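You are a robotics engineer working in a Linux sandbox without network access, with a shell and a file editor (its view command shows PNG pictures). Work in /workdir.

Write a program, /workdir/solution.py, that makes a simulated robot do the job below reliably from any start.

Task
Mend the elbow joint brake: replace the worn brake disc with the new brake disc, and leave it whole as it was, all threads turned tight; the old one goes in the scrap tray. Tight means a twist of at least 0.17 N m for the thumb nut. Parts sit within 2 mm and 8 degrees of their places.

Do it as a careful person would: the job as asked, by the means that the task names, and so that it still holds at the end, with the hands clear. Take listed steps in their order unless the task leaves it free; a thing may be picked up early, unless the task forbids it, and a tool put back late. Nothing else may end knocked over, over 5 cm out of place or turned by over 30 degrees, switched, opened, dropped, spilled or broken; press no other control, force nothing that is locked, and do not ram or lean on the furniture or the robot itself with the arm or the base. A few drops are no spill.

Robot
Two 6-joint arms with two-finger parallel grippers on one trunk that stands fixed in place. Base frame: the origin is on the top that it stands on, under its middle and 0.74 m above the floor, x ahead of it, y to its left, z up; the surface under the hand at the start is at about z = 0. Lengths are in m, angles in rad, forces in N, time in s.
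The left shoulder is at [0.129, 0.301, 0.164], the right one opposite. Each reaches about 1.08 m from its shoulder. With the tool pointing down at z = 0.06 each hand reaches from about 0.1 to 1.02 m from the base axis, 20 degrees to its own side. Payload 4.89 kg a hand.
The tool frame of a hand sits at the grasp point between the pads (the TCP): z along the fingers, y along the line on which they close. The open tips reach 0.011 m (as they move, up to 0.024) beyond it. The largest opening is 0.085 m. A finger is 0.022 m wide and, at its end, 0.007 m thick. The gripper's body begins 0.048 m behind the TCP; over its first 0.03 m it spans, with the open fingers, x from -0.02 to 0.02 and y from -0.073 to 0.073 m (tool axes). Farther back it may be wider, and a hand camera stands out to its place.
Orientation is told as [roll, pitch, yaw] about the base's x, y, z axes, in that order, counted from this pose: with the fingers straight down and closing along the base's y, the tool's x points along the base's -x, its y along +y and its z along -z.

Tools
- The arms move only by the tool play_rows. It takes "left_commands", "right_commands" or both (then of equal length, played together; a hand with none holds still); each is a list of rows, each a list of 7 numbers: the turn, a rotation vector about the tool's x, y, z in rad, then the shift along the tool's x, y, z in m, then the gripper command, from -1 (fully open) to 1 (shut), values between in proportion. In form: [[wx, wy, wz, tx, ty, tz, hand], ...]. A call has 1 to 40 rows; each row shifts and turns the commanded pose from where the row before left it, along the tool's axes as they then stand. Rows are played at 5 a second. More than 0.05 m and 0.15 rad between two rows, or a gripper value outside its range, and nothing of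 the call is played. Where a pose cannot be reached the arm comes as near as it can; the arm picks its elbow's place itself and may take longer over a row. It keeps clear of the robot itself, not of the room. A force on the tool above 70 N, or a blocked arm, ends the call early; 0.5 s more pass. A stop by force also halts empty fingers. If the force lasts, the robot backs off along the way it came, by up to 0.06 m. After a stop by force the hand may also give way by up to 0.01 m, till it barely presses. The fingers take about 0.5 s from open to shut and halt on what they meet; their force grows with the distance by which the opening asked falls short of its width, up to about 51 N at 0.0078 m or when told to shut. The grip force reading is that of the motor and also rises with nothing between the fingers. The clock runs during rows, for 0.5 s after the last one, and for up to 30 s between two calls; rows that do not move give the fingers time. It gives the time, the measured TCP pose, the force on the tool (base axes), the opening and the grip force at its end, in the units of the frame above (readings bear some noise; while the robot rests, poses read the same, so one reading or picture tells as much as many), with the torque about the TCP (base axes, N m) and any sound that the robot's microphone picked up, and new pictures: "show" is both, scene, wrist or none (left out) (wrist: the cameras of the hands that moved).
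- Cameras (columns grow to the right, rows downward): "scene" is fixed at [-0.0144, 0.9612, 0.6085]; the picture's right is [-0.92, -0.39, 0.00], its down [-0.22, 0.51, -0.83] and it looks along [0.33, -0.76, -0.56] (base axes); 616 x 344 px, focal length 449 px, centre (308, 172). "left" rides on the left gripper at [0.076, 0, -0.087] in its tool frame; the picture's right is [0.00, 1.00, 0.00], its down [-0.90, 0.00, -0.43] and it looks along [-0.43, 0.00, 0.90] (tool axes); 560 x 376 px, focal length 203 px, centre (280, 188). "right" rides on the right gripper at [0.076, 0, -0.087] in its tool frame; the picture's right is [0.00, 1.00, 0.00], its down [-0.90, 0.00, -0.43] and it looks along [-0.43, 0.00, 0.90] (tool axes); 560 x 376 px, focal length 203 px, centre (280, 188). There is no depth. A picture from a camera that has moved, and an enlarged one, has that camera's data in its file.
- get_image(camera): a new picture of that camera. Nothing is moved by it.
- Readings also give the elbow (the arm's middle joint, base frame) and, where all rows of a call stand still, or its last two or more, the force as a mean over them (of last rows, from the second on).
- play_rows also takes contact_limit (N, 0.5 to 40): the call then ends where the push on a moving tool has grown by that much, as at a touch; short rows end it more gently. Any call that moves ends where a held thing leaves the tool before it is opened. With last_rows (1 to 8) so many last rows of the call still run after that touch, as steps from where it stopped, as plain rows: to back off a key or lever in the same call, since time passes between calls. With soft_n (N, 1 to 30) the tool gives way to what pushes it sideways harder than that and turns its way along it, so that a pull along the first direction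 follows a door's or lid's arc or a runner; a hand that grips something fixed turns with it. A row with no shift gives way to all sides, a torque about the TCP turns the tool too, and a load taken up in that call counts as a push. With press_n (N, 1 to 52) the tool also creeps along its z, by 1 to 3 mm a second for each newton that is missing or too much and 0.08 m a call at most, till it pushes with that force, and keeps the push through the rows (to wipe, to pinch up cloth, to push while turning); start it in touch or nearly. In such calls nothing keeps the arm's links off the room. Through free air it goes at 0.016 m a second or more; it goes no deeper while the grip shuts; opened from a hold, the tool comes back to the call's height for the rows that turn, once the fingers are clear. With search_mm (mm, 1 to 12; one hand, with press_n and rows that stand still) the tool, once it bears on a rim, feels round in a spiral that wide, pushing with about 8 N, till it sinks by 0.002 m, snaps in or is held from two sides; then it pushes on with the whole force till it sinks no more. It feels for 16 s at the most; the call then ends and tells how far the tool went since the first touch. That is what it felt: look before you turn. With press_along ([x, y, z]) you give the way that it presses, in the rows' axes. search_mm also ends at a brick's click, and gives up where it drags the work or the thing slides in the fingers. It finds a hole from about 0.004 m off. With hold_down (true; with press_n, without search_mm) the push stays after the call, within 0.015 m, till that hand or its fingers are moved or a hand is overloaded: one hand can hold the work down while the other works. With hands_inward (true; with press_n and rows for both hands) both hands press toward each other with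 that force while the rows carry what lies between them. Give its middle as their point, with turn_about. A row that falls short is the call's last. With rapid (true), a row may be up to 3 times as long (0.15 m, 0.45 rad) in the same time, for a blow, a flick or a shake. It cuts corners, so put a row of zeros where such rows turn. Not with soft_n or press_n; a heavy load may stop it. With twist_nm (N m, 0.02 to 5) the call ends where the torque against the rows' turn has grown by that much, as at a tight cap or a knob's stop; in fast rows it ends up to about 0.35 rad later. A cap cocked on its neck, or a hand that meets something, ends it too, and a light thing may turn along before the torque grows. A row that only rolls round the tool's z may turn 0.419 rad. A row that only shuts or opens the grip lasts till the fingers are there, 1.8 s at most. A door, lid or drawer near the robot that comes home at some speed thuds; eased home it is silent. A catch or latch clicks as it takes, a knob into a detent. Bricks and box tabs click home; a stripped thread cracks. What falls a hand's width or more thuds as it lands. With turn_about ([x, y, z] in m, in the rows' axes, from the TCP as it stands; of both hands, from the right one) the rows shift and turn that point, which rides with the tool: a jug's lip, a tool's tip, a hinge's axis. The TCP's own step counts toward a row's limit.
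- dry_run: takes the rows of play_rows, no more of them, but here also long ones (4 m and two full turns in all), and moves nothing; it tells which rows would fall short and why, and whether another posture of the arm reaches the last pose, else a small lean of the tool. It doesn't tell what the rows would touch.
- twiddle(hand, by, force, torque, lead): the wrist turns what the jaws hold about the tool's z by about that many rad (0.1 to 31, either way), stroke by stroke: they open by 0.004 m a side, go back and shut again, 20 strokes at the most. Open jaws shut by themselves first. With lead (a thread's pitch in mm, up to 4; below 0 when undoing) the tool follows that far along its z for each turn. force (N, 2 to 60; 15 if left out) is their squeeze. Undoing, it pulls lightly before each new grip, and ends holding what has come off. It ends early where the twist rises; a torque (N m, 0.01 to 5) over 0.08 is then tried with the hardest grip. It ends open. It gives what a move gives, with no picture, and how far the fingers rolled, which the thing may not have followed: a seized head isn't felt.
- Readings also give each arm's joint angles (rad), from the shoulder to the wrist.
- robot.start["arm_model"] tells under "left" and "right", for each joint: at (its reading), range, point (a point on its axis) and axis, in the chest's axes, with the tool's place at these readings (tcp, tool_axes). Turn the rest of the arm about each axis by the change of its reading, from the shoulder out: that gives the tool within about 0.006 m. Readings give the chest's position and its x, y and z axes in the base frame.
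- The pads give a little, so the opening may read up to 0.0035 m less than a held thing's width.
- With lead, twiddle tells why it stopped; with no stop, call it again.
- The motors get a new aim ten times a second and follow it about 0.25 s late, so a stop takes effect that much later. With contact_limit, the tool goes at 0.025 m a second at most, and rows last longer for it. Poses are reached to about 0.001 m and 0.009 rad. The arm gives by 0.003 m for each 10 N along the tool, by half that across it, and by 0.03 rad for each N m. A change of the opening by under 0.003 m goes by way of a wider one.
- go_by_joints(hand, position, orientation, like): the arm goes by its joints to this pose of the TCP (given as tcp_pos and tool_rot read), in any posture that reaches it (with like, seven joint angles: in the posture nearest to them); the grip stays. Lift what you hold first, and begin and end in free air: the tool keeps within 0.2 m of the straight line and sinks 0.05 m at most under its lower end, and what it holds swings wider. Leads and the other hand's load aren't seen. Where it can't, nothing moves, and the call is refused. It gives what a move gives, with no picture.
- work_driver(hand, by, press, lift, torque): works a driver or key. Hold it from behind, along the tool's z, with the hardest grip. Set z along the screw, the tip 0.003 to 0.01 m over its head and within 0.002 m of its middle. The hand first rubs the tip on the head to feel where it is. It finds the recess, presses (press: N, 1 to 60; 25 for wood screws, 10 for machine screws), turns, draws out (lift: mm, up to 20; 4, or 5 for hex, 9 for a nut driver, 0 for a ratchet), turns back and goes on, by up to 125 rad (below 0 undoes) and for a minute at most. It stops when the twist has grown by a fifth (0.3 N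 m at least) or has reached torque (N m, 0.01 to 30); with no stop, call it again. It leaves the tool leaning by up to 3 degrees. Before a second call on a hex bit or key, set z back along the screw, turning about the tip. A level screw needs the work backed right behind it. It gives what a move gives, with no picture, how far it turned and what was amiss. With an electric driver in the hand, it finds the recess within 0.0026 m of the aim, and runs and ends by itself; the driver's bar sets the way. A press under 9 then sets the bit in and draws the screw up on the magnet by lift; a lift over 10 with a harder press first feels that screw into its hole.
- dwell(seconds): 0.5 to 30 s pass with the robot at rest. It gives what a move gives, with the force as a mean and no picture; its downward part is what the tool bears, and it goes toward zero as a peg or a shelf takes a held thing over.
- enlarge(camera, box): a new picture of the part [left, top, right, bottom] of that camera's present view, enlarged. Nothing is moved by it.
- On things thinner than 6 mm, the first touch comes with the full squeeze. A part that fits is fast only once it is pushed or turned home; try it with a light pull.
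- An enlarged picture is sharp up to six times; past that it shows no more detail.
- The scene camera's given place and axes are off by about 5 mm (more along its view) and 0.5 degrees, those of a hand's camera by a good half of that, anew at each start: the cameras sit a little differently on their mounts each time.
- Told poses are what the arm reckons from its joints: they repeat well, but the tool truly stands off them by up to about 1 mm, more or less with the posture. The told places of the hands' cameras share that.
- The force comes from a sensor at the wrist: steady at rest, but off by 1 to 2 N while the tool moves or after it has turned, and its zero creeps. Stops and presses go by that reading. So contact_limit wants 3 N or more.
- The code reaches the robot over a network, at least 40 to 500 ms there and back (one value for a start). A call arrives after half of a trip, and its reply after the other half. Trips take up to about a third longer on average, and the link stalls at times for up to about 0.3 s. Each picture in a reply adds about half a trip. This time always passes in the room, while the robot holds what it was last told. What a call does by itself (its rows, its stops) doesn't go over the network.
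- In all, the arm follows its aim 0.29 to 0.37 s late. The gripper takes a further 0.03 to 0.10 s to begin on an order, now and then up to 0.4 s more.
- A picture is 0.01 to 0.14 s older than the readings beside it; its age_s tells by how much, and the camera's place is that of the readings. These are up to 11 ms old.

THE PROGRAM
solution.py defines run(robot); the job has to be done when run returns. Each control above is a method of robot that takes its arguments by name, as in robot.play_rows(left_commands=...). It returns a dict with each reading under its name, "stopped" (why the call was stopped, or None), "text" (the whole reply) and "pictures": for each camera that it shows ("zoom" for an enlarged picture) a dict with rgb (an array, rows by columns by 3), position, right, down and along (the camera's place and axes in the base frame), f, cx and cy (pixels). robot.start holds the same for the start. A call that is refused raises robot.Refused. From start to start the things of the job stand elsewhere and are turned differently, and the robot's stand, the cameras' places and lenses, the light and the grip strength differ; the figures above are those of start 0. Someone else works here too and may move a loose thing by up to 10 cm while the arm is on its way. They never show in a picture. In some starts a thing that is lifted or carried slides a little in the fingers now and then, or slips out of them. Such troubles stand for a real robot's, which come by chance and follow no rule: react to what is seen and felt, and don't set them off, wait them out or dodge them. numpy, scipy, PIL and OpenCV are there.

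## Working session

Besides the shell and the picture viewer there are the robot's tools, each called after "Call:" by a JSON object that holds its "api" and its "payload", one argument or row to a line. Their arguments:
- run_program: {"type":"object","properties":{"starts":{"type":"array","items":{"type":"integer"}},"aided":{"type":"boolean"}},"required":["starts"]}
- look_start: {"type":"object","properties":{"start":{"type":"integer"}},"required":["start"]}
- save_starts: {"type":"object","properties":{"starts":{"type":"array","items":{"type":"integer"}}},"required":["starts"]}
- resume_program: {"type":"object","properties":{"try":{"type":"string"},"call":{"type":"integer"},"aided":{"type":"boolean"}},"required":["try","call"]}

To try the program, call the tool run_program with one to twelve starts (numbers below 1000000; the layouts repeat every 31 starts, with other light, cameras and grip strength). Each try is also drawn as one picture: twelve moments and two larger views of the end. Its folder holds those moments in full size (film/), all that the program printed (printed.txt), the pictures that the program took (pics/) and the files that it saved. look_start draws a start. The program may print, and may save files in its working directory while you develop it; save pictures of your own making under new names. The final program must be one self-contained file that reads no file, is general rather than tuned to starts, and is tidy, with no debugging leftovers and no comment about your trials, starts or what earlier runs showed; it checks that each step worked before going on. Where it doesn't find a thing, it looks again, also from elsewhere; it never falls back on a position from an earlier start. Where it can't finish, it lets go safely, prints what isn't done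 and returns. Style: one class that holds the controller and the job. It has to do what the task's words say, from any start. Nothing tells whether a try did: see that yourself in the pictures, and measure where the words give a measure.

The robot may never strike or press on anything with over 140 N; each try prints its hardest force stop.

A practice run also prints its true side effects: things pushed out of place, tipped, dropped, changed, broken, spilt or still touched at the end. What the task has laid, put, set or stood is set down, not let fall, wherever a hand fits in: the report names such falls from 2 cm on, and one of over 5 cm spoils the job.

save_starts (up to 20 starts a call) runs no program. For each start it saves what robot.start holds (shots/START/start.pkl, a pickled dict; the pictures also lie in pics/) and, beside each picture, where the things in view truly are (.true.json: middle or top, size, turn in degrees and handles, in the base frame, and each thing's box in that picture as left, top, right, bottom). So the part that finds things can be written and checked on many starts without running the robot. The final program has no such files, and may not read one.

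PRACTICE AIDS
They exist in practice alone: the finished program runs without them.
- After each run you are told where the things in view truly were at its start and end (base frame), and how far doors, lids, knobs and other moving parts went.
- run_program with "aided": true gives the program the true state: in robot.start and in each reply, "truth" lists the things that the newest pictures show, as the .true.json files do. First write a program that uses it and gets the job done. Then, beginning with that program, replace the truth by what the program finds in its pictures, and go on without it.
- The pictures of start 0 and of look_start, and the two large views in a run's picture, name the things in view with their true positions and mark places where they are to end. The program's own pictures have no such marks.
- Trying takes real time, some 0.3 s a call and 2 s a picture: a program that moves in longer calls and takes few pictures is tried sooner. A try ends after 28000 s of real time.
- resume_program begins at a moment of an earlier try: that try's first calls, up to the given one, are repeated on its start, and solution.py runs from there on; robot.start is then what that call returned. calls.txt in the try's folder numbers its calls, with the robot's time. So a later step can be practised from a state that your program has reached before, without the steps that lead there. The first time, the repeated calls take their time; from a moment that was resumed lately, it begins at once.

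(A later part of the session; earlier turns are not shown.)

```bash
cd /workdir && sed -n 420,900p src/main.py
```

```text
    def settle(self, goal):
        """Go to a goal close by, and make up for a pose that reads off."""
        for _ in range(3):
            self.play(self.path([goal], 0.01))
            error = self.compose(self.invert(self.arm.aim), self.tool())
            if np.hypot(*error[:2]) < 0.0008 and abs(error[2]) < 0.0012 and abs(error[3:]).max() < 0.011:
                return
            self.arm.aim = self.compose(self.arm.aim, 0.6 * error)

    def rise(self, distance, pace=0.015):
        self.play(self.path([self.arm.aim + distance * self.Z], pace))

    def back_off(self, distance):
        self.play(self.path([self.compose(self.arm.aim, distance * self.Z)], 0.015))

    def twist(self, angle, rise=0.0):
        """Roll the tool anticlockwise as seen from above, rising evenly as it goes."""
        count = int(np.ceil(abs(angle) / 0.41))
        self.play([(angle * self.YAW + rise * self.Z) / count] * count)

    def set_fingers(self, opening):
        self.arm.opening = min(opening, self.WIDE_OPEN)
        self.play([np.zeros(6)])

    def use(self, hand):
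        """Let this hand work; the other arm makes room first."""
        if hand == self.hand:
            return
        self.withdraw()
        self.hand = hand
        if hand == 'left':
            self.play(self.path([self.rest_pose()]))

    def rest_pose(self):
        """A pose high over the bench, in the midst of the arm's reach."""
        return self.around_base(*((0.48, 0.8, 0.35) if self.hand == 'right' else (0.28, 0.3, 0.38)))

    def withdraw(self):
        """Take the working hand up and away from the work."""
        if self.hand == 'right':
            self.travel(self.rest_pose())
        else:
            distance, bearing, _ = self.polar(self.arm.aim)
            self.travel(self.around_base(max(distance, 0.28), bearing, 0.4))
            self.play(self.path([self.around_base(0.45, 2.55, 0.4)]))

    def free_hand(self):
        """Open empty fingers a little, and ease an arm away from a limit that it has come to."""
        if not self.held:
            self.set_fingers(self.reading('grip_width') + 0.012)
        for _ in range(4):
            if not self.can_reach(self.rest_pose()):
                self.feel_way(self.arc(self.arm.aim, self.rest_pose(), 16)[1], 5)

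    # ---------------------------------------------------------------- pictures

    def picture(self, pose=None, part=None, margin=0.008):
        """A picture of the hand's camera: all it sees, or enlarged round a part at a pose."""
        if part is None:
            picture = dict(self.call('get_image', camera=self.hand)['pictures'][self.hand])
        else:
            reply = self.call('enlarge', camera=self.hand, box=self.box(pose, part, margin))
            picture = dict(reply['pictures']['zoom'])
        self.arm.offsets.append(self.tool_in(picture) - self.told_tool())
        logs = np.log(cv2.GaussianBlur(picture['rgb'].astype(np.float32), (0, 0), 0.7) + 8)
        if part is None:
            green = (2 * logs[..., 1] - logs[..., 0] - logs[..., 2] > 0.16) & (logs[..., 1] > 4)
            if green.mean() > 0.05 or self.mat_colour is None:
                self.mat_colour = np.median(logs[green] if green.any() else logs[0], axis=0)
        logs -= self.mat_colour
        red, blue = logs[..., 0] - logs[..., 1], logs[..., 2] - logs[..., 1]
        light, warmth = logs.mean(axis=-1), red - blue
        mat = (red + blue < 0.12) & (abs(warmth) < 0.15) & (light > -0.6)
        grey = ~mat & (abs(warmth) < 0.12) & (red < 0.25)
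        dark = ~mat & (abs(warmth) < 0.25) & (light < -0.25)
        picture['tones'] = {'mat': mat, 'grey': grey & (light > -0.25), 'dark': dark,
                            'light': ~dark, 'warm': warmth > 0.22, 'cool': warmth < 0.22,
                            'brass': (warmth > 0.1) & (red < 0.45) & ~mat,
                            'red': (red > 0.28) & (blue > -0.13)}
        picture['colour'], picture['slopes'] = np.dstack([1.5 * red, 1.5 * blue, light]), {}
        return picture

    def box(self, pose, part, margin):
        """The part of the camera's view that holds a part at this pose."""
        tool = self.tool()
        view = {**self.arm.picture, 'position': self.eyes(tool[None])[0],
                **{name: self.frame(tool).apply(axis) for name, axis in self.arm.camera.items()}}
        pixels = self.project(view, self.circle(part.radius + margin, part.height, 16)[0] + pose[:3])
        size = np.array(view['rgb'].shape[1::-1])
        half = np.clip((np.ptp(pixels, axis=0) / size).max(), 1 / 6, 1) * size / 2
        middle = np.clip((pixels.min(axis=0) + pixels.max(axis=0)) / 2, half, size - half)
        return [int(round(value)) for value in (*(middle - half), *(middle + half))]

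    def project(self, picture, points, error=None):
        """Pixels of points in the base frame, allowing for the camera's error on its mount."""
        error = self.camera_error if error is None else error
        axes = np.array([picture['right'], picture['down'], picture['along']]).T
        seen = ((points - picture['position']) @ axes - error[:3]) \
            @ Rotation.from_rotvec(error[3:]).as_matrix()
        return (picture['f'] * seen[..., :2] / np.maximum(seen[..., 2:], 1e-3)
                + (picture['cx'] - 0.5, picture['cy'] - 0.5))

    @staticmethod
    def sample(image, pixels, border=cv2.BORDER_CONSTANT):
        return cv2.remap(np.asarray(image, np.float32), np.clip(pixels, -9, 9999).astype(np.float32),
                         None, cv2.INTER_LINEAR, borderMode=border)

    def outline(self, picture, edges, poses, error=None):
        """Pixels of the edges at each of the poses, and the directions across them."""
        pixels, ahead = self.project(picture, self.placed(edges, poses), error)
        along = ahead - pixels
        along /= np.linalg.norm(along, axis=-1, keepdims=True) + 1e-12
        return pixels, along[..., ::-1] * (-1, 1)

    def snap(self, picture, edges, pose, reach):
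        """The sharpest change of colour within so many pixels across each edge point."""
        (pixels,), (across,) = self.outline(picture, edges, pose[None])
        steps = np.arange(-reach - 1, reach + 1.1, 0.5)
        line = pixels[:, None] + steps[:, None] * across[:, None]
        along = across[:, None, ::-1] * (-1, 1)
        profile = np.mean([self.sample(picture['colour'], line + k * along, cv2.BORDER_REPLICATE)
                           for k in range(-2, 3)], axis=0)
        change = np.linalg.norm(profile[:, 2:] - profile[:, :-2], axis=-1)
        peak = np.clip(change.argmax(axis=1), 1, change.shape[1] - 2)
        before, top, after = (change[np.arange(len(peak)), peak + k] for k in (-1, 0, 1))
        offset = steps[peak + 1] + np.clip((after - before) / (4 * (2 * top - before - after) + 1e-9),
                                           -0.5, 0.5)
        size = np.array(picture['rgb'].shape[1::-1])
        inside = ((pixels > 3) & (pixels < size - 4)).all(axis=1)
        found = inside & (top >= np.maximum(before, after)) & (top > 0.012)
        return SimpleNamespace(picture=picture, edges=edges, pixels=pixels + offset[:, None] * across,
                               across=across, found=found, close=found & (abs(offset) < 1.3))

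    def misfit(self, snaps, pose, error=None):
        """How far the edges at this pose lie from where they were snapped to, in pixels."""
        return np.concatenate([
            ((self.outline(seen.picture, seen.edges, pose[None], error)[0][0] - seen.pixels)
             * seen.across).sum(axis=1)[seen.found] for seen in snaps])

    def sweep(self, sights, guess, freedoms):
        """Try a grid of poses on the sights, each a picture with the edges that it shows.

        A freedom is the largest change of the pose one way, and the steps to try on each side.
        Gives the best contrast along the edges, its amounts of each way, and the grid's stride.
        """
        ways = np.array([way for way, _ in freedoms])
        grid = np.hstack(self.grid(*(np.arange(-steps, steps + 1) / max(steps, 1) for _, steps in freedoms)))
        contrasts = []
        for picture, edges in sights:
            distance = np.linalg.norm(guess[:3] + (0, 0, edges[..., 2].mean()) - picture['position'])
            stride = round(picture['f'] / distance
                           * max(np.linalg.norm(way[:3]) / steps for way, steps in freedoms if steps))
            if stride not in picture['slopes']:
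                smooth = cv2.GaussianBlur(picture['colour'], (0, 0), max(0.4 * stride, 0.6))
                picture['slopes'][stride] = np.gradient(smooth, axis=(1, 0))
            pixels, across = self.outline(picture, edges, guess + grid @ ways)
            change = sum(self.sample(slope, pixels) * across[..., k, None]
                         for k, slope in enumerate(picture['slopes'][stride]))
            contrasts.append(np.sqrt(np.linalg.norm(change, axis=-1)))
        contrast = np.hstack(contrasts).mean(axis=1)
        return contrast.max(), grid[contrast.argmax()], stride

    def fit(self, sights, guess, freedoms):
        """The pose at which the edges match the sights best, and the share of them that do."""
        ways = np.array([way for way, _ in freedoms])
        _, amounts, stride = self.sweep(sights, guess, freedoms)
        for reach in (max(stride, 3), max(stride / 2, 3), 3, 2):
            snaps = [self.snap(*sight, guess + amounts @ ways, reach) for sight in sights]
            amounts = least_squares(lambda trial: np.r_[self.misfit(snaps, guess + trial @ ways), trial],
                                    amounts, loss='cauchy', f_scale=reach / 4).x
        pose = guess + amounts @ ways
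        return pose, np.concatenate([self.snap(*sight, pose, 4).close for sight in sights]).mean()

    def fit_upright(self, picture, part, guess, span=0.005):
        """Fit a part that stands at a known height within the span of the guess."""
        freedoms = [(span * self.X, 6), (span * self.Y, 6)]
        if part.period:
            freedoms.append((part.period / 2 * self.YAW, round(part.period / 0.14)))
        return self.fit([(picture, part.edges)], guess, freedoms)

    def contours(self, picture, part, pose):
        """The rims of a part at this pose, and the straight edges that its round sides show."""
        x, y, _ = self.frame(pose).inv().apply(picture['position'] - pose[:3])
        edges = [part.rims]
        for (shape, _, _, radius, bottom, top), side in product(part.solids, (-1, 1)):
            if shape == self.ROUND and np.hypot(x, y) > 2 * radius:
                angle = np.arctan2(y, x) + side * np.arccos(radius / np.hypot(x, y))
                heights = np.arange(bottom, top, part.radius / 12)[1:] + [[0], [1e-5]]
                edges.append(np.dstack(np.broadcast_arrays(radius * np.cos(angle), radius * np.sin(angle), heights)))
        return self.in_sight(picture, part, np.hstack(edges), pose)

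    def in_sight(self, picture, part, edges, pose):
        """Those edges of a part at this pose that its own body does not hide."""
        points = self.placed(edges[0], pose[None])[0]
        rays = picture['position'] - points
        rays *= part.radius / np.linalg.norm(rays, axis=1, keepdims=True)
        on_rays = points + np.linspace(0.04, 2, 50)[:, None, None] * rays
        return edges[:, self.outside(part, pose, on_rays).min(axis=0) > -0.0004]

    def fit_any_way(self, pictures, part, place):
        """The pose of a part that may lie any way up near a place, and how well the pictures match."""
        def sights(middle, attitude):
            pose = self.compose(middle, attitude)
            return [(picture, self.placed(self.contours(picture, part, pose), attitude[None])[:, 0])
                    for picture in pictures]

        def rough(tilt, heading):
            lean = tilt * (np.cos(heading) * self.LEAN_X + np.sin(heading) * self.LEAN_Y)
            attitude = self.compose(lean, -part.height / 2 * self.Z)
            height = max(place[2] + part.height / 2, -self.heights(part.rims[0], attitude).min())
            middle = self.at_height(place, height)
            contrast, amounts, _ = self.sweep(sights(middle, attitude), middle, coarse)
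            return contrast, middle + amounts @ shifts, attitude

        def refined(middle, attitude):
            middle, share = self.fit(sights(middle, attitude), middle, fine)
            contrast = self.sweep(sights(middle, attitude), middle, [(shifts[0] / 14, 1)])[0]
            pose = self.compose(middle, attitude)
            return pose, share * contrast * self.has_room(part, pose), contrast

        shifts = (0.003 + 0.45 * part.radius) * np.array([self.X, self.Y, 0.85 * self.Z])
        coarse = list(zip(shifts, (5, 5, 4)))
        fine = [*((way / 6, 2) for way in shifts), (0.12 * self.LEAN_X, 1), (0.12 * self.LEAN_Y, 1)]
        fits = []
        for tilt in np.linspace(0, np.pi, 13):
            headings = np.linspace(0, 2 * np.pi, max(round(24 * np.sin(tilt)), 1), endpoint=False)
            contrasts, *trials = map(np.array, zip(*(rough(tilt, heading) for heading in headings)))
            best = contrasts.argmax()
            other = np.argmax(contrasts * (np.cos(headings - headings[best]) < 0.1))
            fits += [refined(trials[0][k], trials[1][k]) for k in {best, other}]
        pose, match, _ = max(fits, key=lambda fit: fit[1] * fit[2])
        if part.period:
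            spins = pose + np.outer(np.arange(0, part.period, 0.05), self.YAW)
            pose = max(spins, key=lambda spin: self.sweep(
                [(picture, self.in_sight(picture, part, part.edges, spin)) for picture in pictures],
                spin, [(0.001 * self.Z, 1)])[0])
        return pose, match

    def candidates(self, part, pictures, middle, span, floors):
        """Places near the middle where the part's colour rings show, each with how well they do."""
        if not pictures:
            return []
        step = 0.002
        axis = np.arange(-span, span, step)
        x, y = np.meshgrid(middle[0] + axis, middle[1] + axis)

        def match(picture, floor, tone, inner, outer, height):
            offsets = step * np.arange(-round(outer / step), round(outer / step) + 1)
            radii = np.hypot(*np.meshgrid(offsets, offsets))
            ring = np.float32((radii >= inner) & (radii <= outer))
            pixels = self.project(picture, np.dstack([x, y, np.full_like(x, floor + height)]))
            return cv2.filter2D(self.sample(picture['tones'][tone], pixels), -1, ring / ring.sum(),
                                borderType=cv2.BORDER_CONSTANT)

        scores = np.array([[np.mean([np.prod([match(picture, floor, *ring) for ring in look], axis=0)
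                                     for picture in pictures], axis=0) for floor in floors]
                           for look in (part.looks if part.lost else part.looks[:1])]).max(axis=0)
        scores = np.array([cv2.GaussianBlur(score, (0, 0), 0.05 * part.radius / step) for score in scores])
        if self.map is not None:
            points = np.dstack([x, y, np.full_like(x, 0.05)])
            scores *= (self.gap_on_map(points) > 0) / (1 + (self.apart(points, middle) / span) ** 2)
        places = []
        while len(places) < 4 and scores.max() > 0.1:
            level, *cell = np.unravel_index(scores.argmax(), scores.shape)
            place = np.array([x[tuple(cell)], y[tuple(cell)], floors[level], 0, 0, 0])
            places.append((place, scores.max()))
            scores[:, np.hypot(x - place[0], y - place[1]) < 1.5 * part.radius] = 0
        return places

    def calibrate(self, part, pictures, guess):
        """Find a fixed part's pose and the camera's error together, from several sides."""
        poses = [self.fit_upright(picture, part, guess, 0.008)[0] for picture in pictures]
        free = self.X + self.Y + self.YAW * bool(part.period)
        yaws = poses[0][5] + self.wrap(np.array(poses)[:, 5] - poses[0][5], part.period or 1)
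        pose = np.median(poses, axis=0) * (1 - self.YAW) + np.median(yaws) * self.YAW
        poses = [own * (1 - self.YAW) + pose * self.YAW for own in poses]
        error_before = self.camera_error
        for reach, softness in ((7, 3), (4, 1.5), (4, 1), (4, 0.7)):
            snaps = [self.snap(picture, part.edges, own, reach) for picture, own in zip(pictures, poses)]
            result = least_squares(
                lambda trial: np.r_[self.misfit(snaps, pose + trial[6:] * free, trial[:6]), trial[6:],
                                    np.tile(trial[:6] / np.repeat((0.003, 0.008), 3), 9)],
                np.r_[self.camera_error, np.zeros(6)], loss='cauchy', f_scale=softness, x_scale=0.001).x
            self.camera_error, pose = result[:6], pose + result[6:] * free
            poses = [pose] * len(pictures)
        if np.mean([seen.close for seen in snaps]) < 0.35:
            self.camera_error = error_before
            raise self.Mishap(f'the pictures of the {part.name} do not agree')
        return pose

    # ---------------------------------------------------------------- the bench

    def look_from(self, viewpoints, *close_up):
        """Pictures from those of the viewpoints that the arm can reach."""
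        pictures = []
        for viewpoint in viewpoints:
            if self.can_reach(viewpoint):
                self.travel(viewpoint, self.WIDE_OPEN)
                pictures.append(self.picture(*close_up))
        return pictures

    def views_of(self, pose):
        """Up to three viewpoints, well apart, from which the camera has a close look at a place."""
        ahead, aside, up, roll = self.grid((0, 0.06, 0.12), np.arange(-4, 5) * 0.06, (0, 0.09),
                                           np.arange(-5, 6) * 0.525)
        over = self.rolled(pose, 0, max(0.17, self.safe_height()))
        views = self.compose(over + roll * self.YAW, ahead * self.X + aside * self.Y + up * self.Z)
        eyes, other_base = self.eyes(views), self.arms['left'].base
        usable = (self.in_reach(views, 'right', 0.5 * (views[:, 2] - 0.14))
                  & (abs(self.roll(views)) < self.ROLL_RANGE) & (self.room(views).min(axis=0) > 0.01)
                  & (np.minimum(self.apart(views, other_base), self.apart(eyes, other_base)) > 0.18))
        chosen = []
        for k in np.argsort((ahead + abs(aside) + up + 0.002 * abs(roll))[:, 0]):
            if len(chosen) < 3 and usable[k]:
                reachable = self.can_reach(views[k])
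                usable &= np.linalg.norm(eyes - eyes[k], axis=1) > (0.1 if reachable else 0.04)
                chosen += [views[k]] * reachable
        return chosen

    def survey(self):
        """Find the joint, the new disc and the tray, and map what stands on the bench."""
        self.use('right')
        pictures, wanted = [], (self.cover, self.new_disc, self.tray)
        for viewpoints in (self.VIEWPOINTS, self.MORE_VIEWPOINTS):
            pictures += self.look_from(viewpoints)
            for part in wanted:
                part.pose = self.pick_out(part, pictures)
            if all(part.pose is not None for part in wanted):
                return self.draw_map(pictures)
        raise self.Mishap('not found: ' + ', '.join(part.name for part in wanted if part.pose is None))

    def pick_out(self, part, pictures):
        """The candidate whose edges match best over all the pictures."""
        best, best_share = None, 0.4
        for place, _ in self.candidates(part, pictures, self.VIEWPOINTS.mean(axis=0), 0.55,
                                        [part.seat if part.mounted else 0]):
            fits = sorted((self.fit_upright(picture, part, place, 0.008) for picture in pictures),
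                          key=lambda fit: -fit[1])
            share = np.mean([share for _, share in fits[:3]])
            if share > best_share:
                best, best_share = fits[0][0], share
        return best

    def draw_map(self, pictures):
        """For each layer, the distance from every cell to the nearest unknown thing that high.

        Space is empty wherever a picture shows the mat through it.
        """
        cells = np.dstack(np.meshgrid(*self.BENCH, indexing='ij'))
        seen = np.ones(cells.shape[:2], bool)
        for part, margin in ((self.new_disc, 0.015), (self.tray, 0.015), (self.cover, 0.05)):
            seen &= self.apart(cells, part.pose) > part.radius + margin
        bases = np.min([self.apart(cells, arm.base) for arm in self.arms.values()], axis=0) < 0.09
        mats = [cv2.erode(np.uint8(picture['tones']['mat']), np.ones((3, 3))) for picture in pictures]
        layers = []
        for height in np.arange(0, self.TALLEST, self.LAYER):
            points = np.dstack([cells, np.full(seen.shape, height)])
            for picture, mat in zip(pictures, mats):
                seen &= self.sample(mat, self.project(picture, points)) < 0.9
            solid = cv2.morphologyEx(np.uint8(seen | bases), cv2.MORPH_OPEN, np.ones((3, 3)))
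            solid[[0, -1]] = solid[:, [0, -1]] = 1
            layers.append(self.CELL * cv2.distanceTransform(1 - solid, cv2.DIST_L2, 5))
        self.map = np.array([*layers, np.ones(seen.shape)])

    def gap_on_map(self, points):
        """Level distance from the points to the fixed things that reach up to them."""
        layer = np.clip(points[..., 2] / self.LAYER, 0, len(self.map) - 1).astype(int)
        cells = [np.clip(np.round((points[..., k] - axis[0]) / self.CELL), 0, len(axis) - 1).astype(int)
                 for k, axis in enumerate(self.BENCH)]
        return self.map[layer, cells[0], cells[1]]

    def gap(self, points, radii, part):
        """How far spheres round the points keep from everything on the bench but this part."""
        gaps = [self.outside(other, other.pose, points) for other in (*self.parts, self.tray, self.housing)
                if other is not part and other.pose is not None]
        return np.min([self.gap_on_map(points - np.multiply.outer(radii, (0, 0, 0.5))), *gaps], axis=0) - radii

    def room(self, poses, part=None):
        """The least gaps at each pose: one row for the hand, one for the wrist and forearm."""
        arm = self.arm_points(poses)[0]
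        return np.array([self.gap(*self.spheres(poses, part), part).min(axis=1),
                         np.minimum(self.gap(arm, 0.06, None), arm[..., 2] - 0.06).min(axis=1)])

    def is_clear(self, poses):
        """Whether the hand and its load keep off the bench and the things on it at all the poses."""
        if self.map is None:
            return True
        points, radii = self.spheres(poses, self.held)
        gaps = [self.room(poses, self.held), points[..., 2] - radii]
        if self.held:
            load = self.placed(self.held.hull, self.compose(poses, self.held.in_hand))
            gaps += [self.gap(load, 0, self.held), load[..., 2]]
        return min(gap.min() for gap in gaps) > 0.006

    def choose(self, poses, part, cost=0.0):
        """The hand pose with enough room and the least cost that the arm can reach, if any."""
        def like(pose):
            turns = (self.frame(pose).inv() * self.frame(poses)).magnitude()
            return (self.apart(poses, pose) < 0.04) & (turns < 0.35)

        if not len(poses):
            return None
        overs = self.compose(poses, self.APPROACH * self.Z)
        roll, room = abs(self.roll(poses)), np.minimum(self.room(poses, part), self.room(overs, part))
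        crowding = (5 * np.maximum(0.025 - room, 0) + 200 * np.maximum(0.0035 - room, 0)).sum(axis=0)
        cost = cost + 0.01 * roll + crowding + 0.3 * sum(like(failed) for failed in self.mishap_poses)
        usable = ((roll < self.ROLL_RANGE) & (self.arm_points(overs)[1] < 0.995)
                  & ((room.min(axis=0) > -0.004) | (not part.lost)))
        for _ in range(24):
            if usable.any():
                best = np.where(usable, cost, np.inf).argmin()
                if self.can_reach(overs[best], poses[best] - 0.012 * self.Z):
                    return poses[best]
                usable &= ~like(poses[best])
        return None

    def is_other(self, place, part):
        """Whether a part that could be taken for this one is known to stand at the place."""
        return part is not self.tray and any(
            self.apart(place, other.pose) < 0.01 and abs(place[2] - other.pose[2]) < 0.02
            for other in self.parts if other is not part and (other in self.nuts or not other.mounted))

    def find(self, part):
        """Look for a loose part: first standing near its last place, then lying anywhere."""
        self.use('right')
        part.lost = part.lost or not self.find_standing(part, self.views_of(part.pose), 0.18)
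        if part.lost and not (self.find_standing(part, [*self.VIEWPOINTS, *self.MORE_VIEWPOINTS], 0.5)
                              if part is self.tray else self.find_lying(part)):
            raise self.Mishap(f'the {part.name} is not to be seen')
        part.lost = part.mounted or self.tilt(part.pose) > 0

    def find_standing(self, part, viewpoints, span):
        for viewpoint in viewpoints:
            pictures = self.look_from([viewpoint])
            places = self.candidates(part, pictures, part.pose, span, [part.pose[2]])
            for place, _ in places[:3]:
                if not self.is_other(place, part):
                    pose, share = self.fit_upright(self.picture(place, part), part,
                                                   place + part.pose[5] * self.YAW)
                    if share > 0.5:
                        part.pose = pose
                        return True
        return False

    def find_lying(self, part):
        """Look closely at the likeliest places; the longer the search, the less of a match will do."""
        tried, pose, match = [], None, 0
        for viewpoints, enough in ((self.views_of(part.pose), 0.1), (self.VIEWPOINTS, 0.07),
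                                   (self.MORE_VIEWPOINTS, 0.04)):
            pictures = self.look_from(viewpoints)
            places = (self.candidates(part, pictures, part.pose, 0.5, [0])
                      + self.candidates(part, pictures, self.joint, 0.09, np.arange(2, 10) / 100))
            for place, _ in sorted(places, key=lambda entry: -entry[1])[:4]:
                if match < 0.14 and not (self.is_other(place, part)
                                         or any(self.apart(place, old) < 0.006 for old in tried)):
                    tried.append(place)
                    pose, match = max((pose, match), self.examine(part, place), key=lambda f: f[1])
            if match > enough:
                lowest = self.heights(part.hull, pose).min()
                stands = self.tilt(pose) < 0.08 and lowest < 0.002
                part.pose = self.standing(pose, 0) if stands else pose - min(lowest, 0) * self.Z
                return True
        return False

    def examine(self, part, place):
        """The pose and match of a part at a place where it may lie, from close-ups."""
        close_ups = self.look_from(self.views_of(place), place, part, 0.025)
        floors = np.arange(max(place[2] - 0.03, -0.004), place[2] + 0.03, 0.003)
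        closer = self.candidates(part, close_ups, place, part.radius + 0.04, floors)
        return self.fit_any_way(close_ups, part, closer[0][0]) if closer else (place, 0)

    def has_room(self, part, pose):
        """Whether a part could be at this pose, neither in the bench nor in something else."""
        middle = np.array([0, 0, part.height / 2])
        core = self.placed(middle + 0.8 * (part.hull - middle), pose[None])
        return (self.heights(part.rims[0], pose).min() > -0.003
                and self.gap(core, 0, part).min() > -0.004 and not self.is_other(pose, part))

    def inspect(self, part, guess):
        """A close look at a part that should stand at the guess."""
        pose, share = self.fit_upright(self.picture(guess, part), part, guess, 0.004)
```

```bash
cd /workdir && sed -n 900,1330p src/main.py
```

```text
        pose, share = self.fit_upright(self.picture(guess, part), part, guess, 0.004)
        if share < 0.45:
            raise self.Mishap(f'the {part.name} is not where it was expected')
        return pose

    # ---------------------------------------------------------------- handling

    def seat_of(self, part):
        """The pose of a part on the joint."""
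        pose = self.at_height(self.joint, part.seat)
        if part in self.nuts:
            return self.compose(pose, part.side * self.STUD_RADIUS * self.X)
        return pose

    def upright_grips(self, part):
        """Hand poses straight over a part that stands upright, and a cost for each."""
        yaws, cost = np.arange(12) * np.pi / 6, 0.0
        if part is self.magnet or (part.mounted and part is self.worn_disc):
            yaws = np.add.outer((0, np.pi), (0, -0.5, 0.5)).ravel()
            cost = 0.06 * abs(self.wrap(yaws, np.pi))
        return self.compose(part.pose, part.grip * self.Z + np.outer(yaws, self.YAW)), cost

    def righting_grips(self, part, middle, length):
        """Hand poses that pinch a part however it lies; those that hold well and right it cost least."""
        turn, angle, aside, depth = self.grid(np.arange(24) * np.pi / 12, np.arange(36) * np.pi / 18,
                                              np.arange(-3, 4) * 0.003, np.arange(1, 5) * 0.003)
        poses = self.compose(part.pose, turn * self.YAW, middle, angle * self.LEAN_Y,
                             aside * self.X + (self.finger_tip(part.width) - depth) * self.Z)
        along = np.linspace(-0.5, 0.5, 5) * length
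        on_pads = np.minimum(self.FINGER_EDGE - abs(aside + along * np.sin(angle)), depth + along * np.cos(angle))
        hold = np.clip(on_pads / 0.005, 0, 1).mean(axis=1)
        slant = abs(self.frame(poses).apply((0, 1, 0))[:, 2])
        cost = (0.4 * self.best_lean(part, -angle[:, 0])[1] + 0.25 * (1 - hold)
                + 0.05 * self.tilt(poses) ** 2 + 0.15 * slant)
        usable = (hold > 0.4) & (slant < 0.6) & (self.tilt(poses) < self.LEAN_RANGE[1])
        poses, cost = poses[usable], cost[usable]
        points, radii = self.spheres(poses, part)
        free = (np.minimum(points[..., 2] - 0.0035, self.outside(part, part.pose, points)) - radii).min(axis=1)
        return poses[free > -0.001], cost[free > -0.001]

    def best_lean(self, part, angles):
        """The lean that sets a part held at each angle down nearest to upright, and the tilt left."""
        middle = np.mean(self.LEAN_RANGE)
        wanted = self.wrap(-angles - middle) + middle
        short = wanted - np.clip(wanted, *self.LEAN_RANGE)
        on_side = np.sign(short) * np.pi / 2 * (abs(short) > part.topples_from)
        leans = np.clip(wanted - on_side, *self.LEAN_RANGE)
        return leans, abs(wanted - leans)

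    def grasp(self, part, hands):
        """Close the first of the hands that can get at the part on it."""
        for hand, pinch in product(hands, part.pinches if part.lost else part.pinches[:1]):
            self.use(hand)
            *line, part.width, part.opening = pinch
            poses, cost = self.righting_grips(part, *line) if part.lost else self.upright_grips(part)
            goal = self.choose(poses, part, cost)
            if goal is not None:
                break
        else:
            raise self.Mishap(f'no hand can get at the {part.name}')
        self.travel(self.compose(goal, self.APPROACH * self.Z), part.opening)
        if self.hand == 'right' and not (part.mounted or part.lost):
            before, part.pose = part.pose, self.inspect(part, part.pose)
            goal = goal + (part.pose - before) * (self.X + self.Y)
        self.go_down(goal, part)
        self.close_on(part)

    def go_down(self, goal, part):
        """Bring the open fingers round a part."""
        self.settle(self.compose(goal, 0.03 * self.Z))
        if self.feel_way(goal, 6):
            if self.compose(self.invert(goal), self.tool())[2] > 0.003:
                raise self.Mishap(f'the fingers met something on the way to the {part.name}')
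            self.back_off(0.001)

    def close_on(self, part):
        self.set_fingers(0.0)
        if abs(self.reading('grip_width') - part.width) > 0.003:
            raise self.Mishap(f'the fingers did not close on the {part.name}')
        self.held = part
        part.in_hand = self.compose(self.invert(self.tool()), part.pose)
        if abs(part.in_hand[1]) < 0.01:
            part.in_hand[1] = 0

    def lift(self):
        """Draw the held part slowly off what it rests on."""
        part = self.held
        on_joint = self.apart(part.pose, self.joint) < self.brake.radius
        height = max(self.safe_height() * on_joint, self.arm.aim[2] + 0.012)
        part.mounted = False
        if self.feel_way(self.at_height(self.arm.aim, height), 30):
            self.held = None
            self.set_fingers(part.opening)
            if self.apart(part.pose, self.seat_of(part)) < 0.003:
                part.mounted, part.lost, part.pose = True, False, self.seat_of(part)
            raise self.Mishap(f'the {part.name} does not come off')

    def release(self):
        part, self.held = self.held, None
        part.pose, part.fell = self.compose(self.tool(), part.in_hand), False
        self.set_fingers(part.opening)
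        self.back_off(self.APPROACH)

    def set_down(self, goal, floor=0.0):
        """Set the held part down gently; the goal is the hand's pose when it touches."""
        part = self.held
        self.travel(goal + 0.012 * self.Z)
        if self.feel_way(goal - 0.012 * self.Z, 4) and self.tool()[2] > goal[2] + 0.0065:
            raise self.Mishap(f'something lies under the {part.name}')
        self.release()
        if not part.lost:
            part.pose = self.standing(part.pose, floor)

    def park(self):
        """Set the held part on clear mat near the joint, as upright as the hand can lean it."""
        part = self.held
        x, y = self.grid(*[np.arange(-0.26, 0.27, 0.02)] * 2)
        places = (self.joint + x) * self.X + (self.joint + y) * self.Y
        gap = self.gap(self.placed(np.outer(range(4), (0, 0, 0.02)), places), 0, part).min(axis=1) - part.radius
        usable = (gap > 0.005) & self.in_reach(places, 'right', 0.04) & self.in_reach(places, 'left', 0.02)
        cost = (self.apart(places, self.arm.aim) + 3 * np.maximum((0.1 if part.lost else 0.045) - gap, 0)
                + 1.5 * np.maximum(self.FROM_EDGE - places[:, 0], 0))
        places[:, 5] = self.polar(places)[2]
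        rolls = np.outer(np.arange(-3, 4) * np.pi / 4, self.YAW)
        places, cost = (places[usable, None] + rolls).reshape(-1, 6), cost[usable].repeat(len(rolls))
        x, y, z = self.frame(part.in_hand).apply((0, 0, 1))
        for lean in np.outer((self.best_lean(part, np.arctan2(x, z + abs(y)))[0], 0), self.LEAN_Y):
            attitude = self.compose(lean, part.in_hand)
            points, radii = self.spheres(lean[None], part)
            lowest = min(self.heights(part.hull, attitude).min(), (points[..., 2] - radii).min())
            middle = self.compose(attitude, part.height / 2 * self.Z)
            goal = self.choose(self.compose(places, lean - np.r_[middle[:2], lowest, 0, 0, 0]), part, cost)
            if goal is not None:
                return self.set_down(goal)
        raise self.Mishap(f'there is no free place for the {part.name}')

    def make_ready(self, part, hand):
        """See to it that a part just found stands upright on the bench, where this hand can take it."""
        for _ in range(6):
            if not part.lost and self.in_reach(part.pose, hand):
                return
            self.grasp(part, ('right', 'left'))
            self.lift()
            self.park()
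            self.find(part)
        raise self.Mishap(f'the {part.name} does not stay upright')

    def see_in_hand(self):
        """How the held part sits in the fingers, as the camera tells it."""
        part, tool = self.held, self.tool()
        guess = self.compose(tool, part.in_hand)
        cos, sin = np.cos(tool[5]), np.sin(tool[5])
        freedoms = [(0.006 * (cos * self.X + sin * self.Y), 8), (0.007 * self.Z, 7),
                    (0.12 * (cos * self.LEAN_Y - sin * self.LEAN_X), 2),
                    (0.001 * (cos * self.Y - sin * self.X), 0)]
        if part.period:
            freedoms.append((0.1 * self.YAW, 1))
        x, y, _ = self.placed(part.edges[0], part.in_hand[None])[0].T
        in_sight = (abs(y) < part.width / 2 - 0.001) | (x < -0.015)
        picture = self.picture(guess, part)
        pose, share = self.fit([(picture, part.edges[:, in_sight])], guess, freedoms)
        if share < 0.4:
            self.park()
            raise self.Mishap(f'the {part.name} sits badly in the fingers')
        return self.compose(self.invert(self.tool_in(picture)), pose)

    def bias_in_hand(self):
        """The camera's misjudgement of distance and lean, while the held part is still on the bench."""
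        seen, known = self.see_in_hand(), self.held.in_hand
        ray = known[:3] + (0, 0, self.held.height) - self.CAMERA_PLACE
        return np.r_[ray * (seen[2] - known[2]) / ray[2], (seen - known)[3:5], 0]

    # ---------------------------------------------------------------- threads

    def regrip(self, nut, roll, lift):
        """Grip the nut anew with the wrist at this roll, the nut so far above its seat."""
        nut.pose = self.seat_of(nut) + lift * self.Z
        if abs(roll - self.roll(self.arm.aim)) > 0.1:
            self.twist(roll - self.roll(self.arm.aim))
        self.settle(self.rolled(nut.pose, roll, nut.pose[2] + nut.grip))
        self.close_on(nut)

    def ease_grip(self, nut):
        self.held = None
        self.set_fingers(nut.width + 0.009)

    def come_to(self, nut, roll):
        """Bring the open fingers round a nut that is on its thread."""
        self.use('right')
        goal = self.rolled(nut.pose, roll, nut.pose[2] + nut.grip)
        self.travel(goal + self.APPROACH * self.Z, nut.opening)
        self.go_down(goal, nut)

    def on_thread(self):
        """Pull lightly on the held nut and feel whether the thread keeps it down."""
        before = self.tool()[2]
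        self.rise(0.004, 0.002)
        if self.tool()[2] - before > 0.0025:
            return False
        self.rise(-0.004)
        return True

    def unscrew(self, nut):
        """Turn the nut off its stud, and end holding it."""
        lead = self.THREAD_PITCH * self.ROLL_RANGE / np.pi
        self.come_to(nut, -self.ROLL_RANGE)
        for count in range(12):
            self.regrip(nut, -self.ROLL_RANGE, min(count * lead, self.THREAD_LENGTH))
            self.twist(2 * self.ROLL_RANGE, lead)
            if not self.on_thread():
                return
            self.ease_grip(nut)
        raise self.Mishap(f'the {nut.name} does not come off its thread')

    def start_thread(self, nut, home):
        """Press the held nut on the stud's tip, and turn it about its own axis till the thread has it."""
        self.play(self.path([home + (self.THREAD_LENGTH - 0.002) * self.Z], 0.002))
        turn = -0.14 * (self.YAW + self.THREAD_PITCH / (2 * np.pi) * self.Z)
        self.play([self.compose(nut.in_hand, turn, self.invert(nut.in_hand))] * 38)
        self.rise(0.002)
        if not self.on_thread():
            raise self.Mishap(f'the {nut.name} has not taken the thread')

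    def turn_on(self, nut, angle, lift):
        """One stroke clockwise with the hardest grip; tell the twist that it ended with."""
        self.regrip(nut, angle / 2, lift)
        self.twist(-angle, -self.THREAD_PITCH * angle / (2 * np.pi))
        loaded = self.reading('torque')[2]
        self.ease_grip(nut)
        return loaded - self.reading('torque')[2]

    def screw_down(self, nut):
        """Turn the nut on till the pads slip on it, and measure that twist a few times."""
        lead = self.THREAD_PITCH * self.ROLL_RANGE / np.pi
        for count in range(1, 13):
            lift = max(self.THREAD_LENGTH - count * lead, 0)
            if self.turn_on(nut, 2 * self.ROLL_RANGE, lift) > 0.7 * self.TIGHT:
                if np.mean([self.turn_on(nut, 0.8, lift) for _ in range(3)]) > self.TIGHT:
                    return
        raise self.Mishap(f'the {nut.name} does not get tight')

    # ---------------------------------------------------------------- the job

    def measure_joint(self, part, views):
        """Look at the joint from several sides; this also trues the camera."""
        self.use('right')
        guess = self.joint if part is self.brake else part.pose
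        pictures = self.look_from([self.rolled(guess, *view) for view in views], guess, part)
        if len(pictures) < 2:
            raise self.Mishap('the joint is out of reach')
        self.joint = self.at_height(self.calibrate(part, pictures, guess), 0)
        for other in (*self.parts, self.housing):
            if other.mounted:
                other.pose, other.seat_yaw = self.seat_of(other), self.joint[5]

    def remove(self, part):
        """Take a part off the joint and stand it on the bench."""
        if part.mounted and not self.held:
            if part in self.nuts:
                self.unscrew(part)
            else:
                self.grasp(part, ('right',))
        if self.held:
            self.lift()
            self.park()
        if part.lost:
            self.find(part)
            self.make_ready(part, 'right')

    def over_tray(self, leans):
        """A hand pose that puts the worn disc on the tray's floor, leaning outward if it must."""
        disc, heading = self.worn_disc, self.polar(self.tray.pose)[2]
        outward = np.sin(heading) * self.LEAN_X - np.cos(heading) * self.LEAN_Y
        for lean in leans:
            floor = self.at_height(self.tray.pose * (1 - self.YAW), self.tray.floor + disc.radius * abs(lean))
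            places = floor + lean * outward + np.outer(heading + np.arange(-1, 2) * np.pi / 2, self.YAW)
            goal = self.choose(self.compose(places, disc.grip * self.Z), disc)
            if goal is not None:
                return goal
        return None

    def scrap(self, disc):
        """Lay the disc in the tray, with whichever hand reaches it, and see it lie there."""
        leans = {'right': (0, 0.1, 0.2), 'left': (0, -0.15, -0.3)}
        for _ in range(4):
            if self.held:
                self.park()
            if not disc.mounted:
                self.find(disc)
            self.find(self.tray)
            if self.apart(disc.pose, self.tray.pose) < 0.035 and (not disc.fell or len(self.mishap_poses) > 4):
                return
            hand = 'left' if self.over_tray(leans['right']) is None else 'right'
            if not disc.mounted:
                self.make_ready(disc, hand)
            self.grasp(disc, (hand,))
            self.lift()
            goal = self.over_tray(leans[hand])
            if goal is None:
                raise self.Mishap('the scrap tray is out of reach')
            self.set_down(goal, self.tray.floor)
        raise self.Mishap('the worn disc does not come to lie in the scrap tray')

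    def measure_shaft(self):
        self.use('right')
        self.travel(self.rolled(self.joint, 0, 0.125), self.WIDE_OPEN)
        self.new_disc.seat_yaw = self.inspect(self.shaft, self.joint)[5]

    def line_up(self, part):
        """The seat of the held part, turned as it was, or so that the fingers pass the studs."""
        seat = self.seat_of(part)
        if part in self.nuts:
            return self.rolled(seat, self.ROLL_RANGE - 0.1 + part.in_hand[5], part.seat)
        turns = np.arange(0, 2 * np.pi - 0.01, part.period or np.pi / 6)
        seats = seat + np.outer(part.seat_yaw - seat[5] + turns, self.YAW)
        hands = self.compose(seats, self.invert(part.in_hand))
        off = self.wrap(hands[:, 5] - seat[5], np.pi) if part is self.new_disc else self.wrap(turns)
        roll = abs(self.roll(hands))
        return seats[np.argmin(abs(off) + 0.1 * roll + 10 * (roll > self.ROLL_RANGE))]

    def put_on(self, part):
        """Carry a loose part to the joint and lower it till it bears; tell the hand's pose when home."""
        if self.held:
            self.park()
        self.find(part)
        self.make_ready(part, 'right')
        self.grasp(part, ('right',))
        bias = self.bias_in_hand()
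        self.lift()
        seat = self.line_up(part)
        self.travel(self.at_height(self.compose(seat, self.invert(part.in_hand)), self.safe_height()))
        part.in_hand = self.see_in_hand() - bias
        home = self.compose(seat, self.invert(part.in_hand))
        self.settle(home + (self.BRAKE_HEIGHT + 0.005 - part.seat) * self.Z)
        self.feel_way(home - 0.004 * self.Z, 4 if part in self.nuts else 10)
        return home

    def mount(self, part):
        """Fit the disc, the magnet or the cover, and see that it sits on its seat."""
        home = self.put_on(part)
        if self.tool()[2] < home[2] + 0.008:
            self.feel_way(home - 0.008 * self.Z, 25 if part is self.cover else 10)
        if self.tool()[2] > home[2] + 0.002:
            self.lift()
            raise self.Mishap(f'the {part.name} does not go on')
        self.release()
        self.check_seat(part)
        part.mounted, part.pose = True, self.seat_of(part)

    def fasten(self, nut):
        """Screw a nut on and tighten it."""
        if nut.mounted:
            self.come_to(nut, self.ROLL_RANGE)
        else:
            home = self.put_on(nut)
            if self.tool()[2] > home[2] + self.THREAD_LENGTH + 0.005:
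                raise self.Mishap(f'the {nut.name} does not go on its stud')
            self.start_thread(nut, home)
            nut.mounted, nut.pose = True, self.seat_of(nut)
            self.ease_grip(nut)
        self.screw_down(nut)
        self.set_fingers(nut.opening)
        self.rise(self.APPROACH)
        self.check_seat(nut)

    def check_seat(self, part):
        seat = self.seat_of(part)
        if self.apart(self.inspect(part, seat), seat) > 0.0015:
            raise self.Mishap(f'the {part.name} is off its seat')

    def attempt(self, step, *arguments):
        """Do a step, going over it again after a mishap, with a closer look at its part."""
        self.mishap_poses = []
        for tries_left in reversed(range(8)):
            try:
                if self.mishap_poses:
                    self.free_hand()
                return step(*arguments)
            except self.Mishap as mishap:
                print(f'{step.__name__}: {mishap}')
                if not tries_left:
                    raise
                self.mishap_poses.append(self.tool())
                for part in arguments[:1]:
                    part.lost = not part.mounted

    def steps(self):
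        yield 'look over the bench', self.survey
        yield 'find the cover', self.measure_joint, self.cover, ((-2.1, 0.19), (0, 0.19), (2.1, 0.19))
        yield 'take off the cover', self.remove, self.cover
        yield 'find the brake', self.measure_joint, self.brake, (
            (0, 0.22), (-2.6, 0.17), (-2.6, 0.135), (-0.9, 0.135), (0.9, 0.135), (2.6, 0.135))
        for part in (*self.nuts, self.magnet):
            yield f'take off the {part.name}', self.remove, part
        yield 'put the worn disc in the scrap tray', self.scrap, self.worn_disc
        yield 'find the shaft', self.measure_shaft
        for part in (self.new_disc, self.magnet):
            yield f'fit the {part.name}', self.mount, part
        for nut in self.nuts:
            yield f'screw on the {nut.name}', self.fasten, nut
        yield 'fit the cover', self.mount, self.cover

    def let_go(self):
        """Leave nothing in the hand, and take it clear of the work."""
        if self.held:
            try:
                self.park()
            except self.Mishap:
                if self.held:
                    self.feel_way(self.at_height(self.arm.aim, 0.01), 4)
                    self.release()
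        self.withdraw()

    def run(self):
        steps = list(self.steps())
        try:
            while steps:
                self.attempt(*steps[0][1:])
                steps.pop(0)
        except (self.Mishap, self.robot.Refused) as trouble:
            print(f'Stopped: {trouble}. Not done: ' + '; '.join(step[0] for step in steps))
        try:
            self.attempt(self.let_go)
        except (self.Mishap, self.robot.Refused) as trouble:
            print(f'Not done: take the hands clear ({trouble})')


def run(robot):
    BrakeRepair(robot).run()
```

```bash
cd /workdir && ls runs | tail -20; cat tools/rep.sh; cat tools/dbg.py; cat tools/ed.py
```

```text
024_start14
024_start16
024_start18
024_start19
024_start4
024_start6
024_start7
024_start9
025_start11
025_start12
025_start14
025_start15
025_start16
025_start18
025_start2
025_start4
025_start5
025_start6
025_start7
025_start9
#!/bin/bash
for d in "$@"; do echo "== $d $(grep -c . $d/calls.txt) calls"; grep -E "^(MISHAP|DROP)|ANY|PINCH|LAID" $d/log.txt | grep -v induced | sed 's/thumb nut/nut/; s/ from \[[^]]*\] mid/ mid/; s/ from joint \[[^]]*\].*//; s/\.0\([],]\)/\1/g; s/ \[[^]]*\]$//; s/ y-\?[0-9.]* t/ t/; s/ [0-9.]*s TRUE/ T/' | cut -c1-${W:-130} | tail -n +${F:-1} | head -${N:-14}; done


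import pickle, traceback, time, os, re
class Dbg(BrakeRepair):
    LOG=None
    def log(s,*a):
        if Dbg.LOG is None: Dbg.LOG=open('log.txt','w')
        print(*a,file=Dbg.LOG); Dbg.LOG.flush()
    n=0
    def who(s,k=2):
        return '/'.join([f.name for f in traceback.extract_stack()[:-2] if f.name not in('run','attempt','<module>','play','wrapped','fit_upright','fit','look_from','feel_way','call','picture')][-k:])
    def call(s,control,**a):
        r=super().call(control,**a); s.n+=1
        if control in('play_rows','twiddle'):
            h=s.hand; rows=np.array(a.get(h+'_commands',[[0]*7])); o=' '.join(f'{k[:5]}={v}' for k,v in a.items() if 'commands' not in k)
            ex=[re.sub(r'\(\w+ hand\): |; the commanded pose.*|the force on the tool changed by as much as was asked','',l)[:150] for l in r['text'].split('\n') if not l.startswith(('left_','right_','chest','time_s','right joints allow','left joints allow'))]
            t=s.tool(); f=lambda v,d:','.join(f'{x:.{d}f}' for x in v)
            s.log(f" {s.n} t{r['time_s']:.0f} {h[0]} {s.who()} n{len(rows)} {o} p={f(t[:3]*1000,1)} r={f(t[3:],3)} F={f(r[h+'_force'],0)} Tz={r[h+'_torque'][2]} w={r[h+'_grip_width']*1000:.1f}",*ex)
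        return r
    def can_reach(s,g,*a):
        s.n+=1; r=super().can_reach(g,*a)
        if not r: s.log('   unreachable',np.round(g,3).tolist())
        return r
    def picture(s,pose=None,part=None,*a):
        p=super().picture(pose,part,*a); p['part']=part; p['n']=s.n; s.pics.append({**{k:v for k,v in p.items() if k not in('tones','colour','slopes','part')},'name':part and part.name,'pose':pose,'err':s.camera_error.copy(),'mat':s.mat_colour,'tool':s.tool(),'truth':s.readings.get('truth'),'who':s.who(1),'held':s.held and s.held.name,'in_hand':s.held and s.held.in_hand})
        return p
    def true(s,part,pose):
        key={'cover':'cover','magnet':'magnet','worn disc':'worn','new disc':'new brake','scrap tray':'scrap tray'}.get(part.name,'nut' if 'nut' in part.name else 'zzz')
        T=[t for t in s.readings.get('truth') or [] if key in t['name'] and 'centre' in t]
        return min(T,key=lambda t:np.hypot(*(np.array(t['centre'][:2])-pose[:2]))) if T else None
    def truth(s,part,pose):
        t=s.true(part,pose)
        return f"TRUE {t['centre']} y{t.get('yaw')} t{t.get('tilt')} {t.get('foot_top_z')}" if t else ''
    def overlay(s,picture,edges,pose,text,name):
        im=picture['rgb'].copy()
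        for u in s.outline(picture,edges,pose[None])[0][0]:
            if abs(u).max()<3000: cv2.circle(im,tuple(int(x) for x in np.round(u*16)),16,(255,0,255),-1,cv2.LINE_AA,4)
        cv2.putText(im,text,(4,18),0,.6,(255,0,0),2)
        cv2.imwrite(f"fit_{picture['n']:04d}_{name}.jpg",im[...,::-1])
    def fit(s,sights,guess,freedoms):
        pose,share=super().fit(sights,guess,freedoms)
        picture,edges=sights[0]; part=picture.get('part')
        if part is not None and len(sights)==1:
            who=s.who(1)
            s.log(f"   FIT {picture['n']} {who} {part.name} {np.round(pose[:3]*1000,1).tolist()} {np.round(np.degrees(pose[3:]),1).tolist()} d={np.round((pose-guess)[:3]*1000,1).tolist()} share {share:.2f}",s.truth(part,pose))
            s.overlay(picture,edges,pose,f"{picture['n']} {who} {part.name} {share:.2f}",who)
        return pose,share
    def fit_any_way(s,pictures,part,place):
        t=time.process_time(); pose,share=super().fit_any_way(pictures,part,place); mid=s.compose(pose,part.height/2*s.Z)
        s.log(f"   ANY {pictures[0]['n']} {part.name} from {np.round(place[:3]*1000).tolist()} mid {np.round(mid[:3]*1000,1).tolist()} tilt {np.degrees(s.tilt(pose)):.0f} share {share:.2f} {time.process_time()-t:.1f}s",s.truth(part,mid))
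        for p in pictures: s.overlay(p,s.contours(p,part,pose),pose,f"{p['n']} any {part.name} {share:.2f}",'any')
        return pose,share
    def calibrate(s,part,pictures,guess):
        p=super().calibrate(part,pictures,guess); s.log('   CAL',part.name,np.round(p*1000,2).tolist(),np.round(s.camera_error*1000,2).tolist()); return p
    def see_in_hand(s):
        was=s.held.in_hand.copy(); seen=super().see_in_hand()
        s.log('   INHAND',s.held.name,'was',np.round(was[:3]*1000,2).tolist(),np.round(np.degrees(was[3:]),1).tolist(),'seen',np.round(seen[:3]*1000,2).tolist(),np.round(np.degrees(seen[3:]),1).tolist()); return seen
    def close_on(s,part):
        try: super().close_on(part)
        finally:
            if part.lost: s.log(f"   PINCH {part.name} w={s.reading('grip_width')*1000:.1f}/{part.width*1000:.1f} hand tilt {np.degrees(s.tilt(s.tool())):.0f} room {np.round(s.room(s.tool()[None],part)[:,0]*1000).tolist()}")
    def release(s):
        part=s.held; super().release()
        if part.lost: s.log(f"   LAID {part.name} tilt {np.degrees(s.tilt(part.pose)):.0f} hand {np.degrees(s.tilt(s.tool())):.0f} low {s.heights(part.hull,part.pose).min()*1000:.1f} at {np.round(s.compose(part.pose,part.height/2*s.Z)[:2]*1000).tolist()}")
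    def turn_on(s,nut,angle,lift):
        r=super().turn_on(nut,angle,lift); s.log(f'   TWIST {r:.2f}',s.truth(nut,nut.pose)); return r
    def attempt(s,step,*a):
        s.log('STEP',step.__name__,[getattr(x,'name','') for x in a],'call',s.n)
        s.save(s.n)
        def wrapped(*a):
            s.save(s.n)
            try: return step(*a)
            except s.Mishap as e: s.log('MISHAP call',s.n,e); raise
        wrapped.__name__=step.__name__
        r=super().attempt(wrapped,*a); s.done+=1; return r
    done=0
    plan=None; drops=0
    def lift(s):
        s.plan=None
        if INJECT and s.drops<MAXDROPS and s.who(1)!='make_ready' and s.rng.random()<INJECT.get(s.held.name.split()[-1],0):
            s.plan=s.rng.choice(['lift','travel','feel_way'],p=[.12,.8,.08])
        super().lift()
    def play(s,steps,**o):
        names=[f.name for f in traceback.extract_stack()[-4:-1]]
        hit=s.held and s.plan and len(steps)>3 and (names[-1]=='travel' if s.plan=='travel' else names[-1]=='feel_way' and (names[-2]=='lift')==(s.plan=='lift'))
        if not hit: return super().play(steps,**o)
        s.plan=None; s.drops+=1; k=int(s.rng.integers(max(1,len(steps)//(2 if o else 9)),len(steps)))
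        part=s.held; rows=s.commands(steps[:k]+[steps[k]]*2); key=list(rows)[0]
        for r in rows[key][k:]: r[6]=max(1-2*(part.width+.012)/s.WIDE_OPEN,-1)
        if o:
            for r in rows[key][k:]: r[:6]=[0]*6
        s.call('play_rows',**{key:rows[key][-40:]}) if len(rows[key])<=40 else (s.call('play_rows',**{key:rows[key][:-40]}),s.call('play_rows',**{key:rows[key][-40:]}))
        s.arm.aim=s.tool(); s.held=None; part.pose,part.fell=s.compose(s.tool(),part.in_hand),True
        s.call('dwell',seconds=2)
        s.log('DROP',part.name,'from joint',np.round((part.pose-s.joint)[:3]*1000).tolist(),s.truth(part,part.pose))
        raise s.Mishap(f'(induced) the {part.name} slipped')
    def save(s,n):
        st={k:v for k,v in s.__dict__.items() if k not in('robot','readings','pics','states','rng')}
        s.states[n]=pickle.dumps(st)
    def steps(s): return list(super().steps())[s.done:]
def start(robot,resume=None):
    if resume:
        run_,n=resume; st=pickle.loads(pickle.load(open(f'/workdir/runs/{run_}/states.pkl','rb'))[n])
        d=Dbg.__new__(Dbg); d.robot=robot; d.readings=dict(robot.start); d.describe_parts()
        new={k:v for k,v in d.__dict__.items() if isinstance(v,SimpleNamespace)}; newnuts=d.nuts
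        d.__dict__.update(st)
        for old,fresh in [(st[k],v) for k,v in new.items()]+list(zip(st['nuts'],newnuts)):
            old.__dict__.update({k:v for k,v in fresh.__dict__.items() if k not in('pose','mounted','lost','in_hand','fell','width','opening') or k not in old.__dict__})
    else: d=Dbg(robot)
    d.pics=[]; d.states={}; d.rng=np.random.default_rng(int(robot.start['pictures']['right']['rgb'].astype(int).sum())+SEED if 'right' in robot.start.get('pictures',{}) else SEED)
    return d
def finish(d):
    d.save(d.n); pickle.dump(d.pics,open('pics.pkl','wb')); pickle.dump(d.states,open('states.pkl','wb'))
RESUME=None; INJECT=None; MAXDROPS=4; SEED=0
def run(robot):
    d=start(robot,RESUME)
    try: d.run()
    finally: finish(d)
s=open('/workdir/src/main.py').read()
def rep(a,b,n=1):
    global s
    assert s.count(a)==n,(a,s.count(a)); s=s.replace(a,b)
def between(a,b,new):
    global s
    i=s.index(a); j=s.index(b,i); s=s[:i]+new+s[j:]
def save():
    open('/workdir/src/main.py','w').write(s)
    open('/workdir/solution.py','w').write(s+open('/workdir/tools/dbg.py').read())
```

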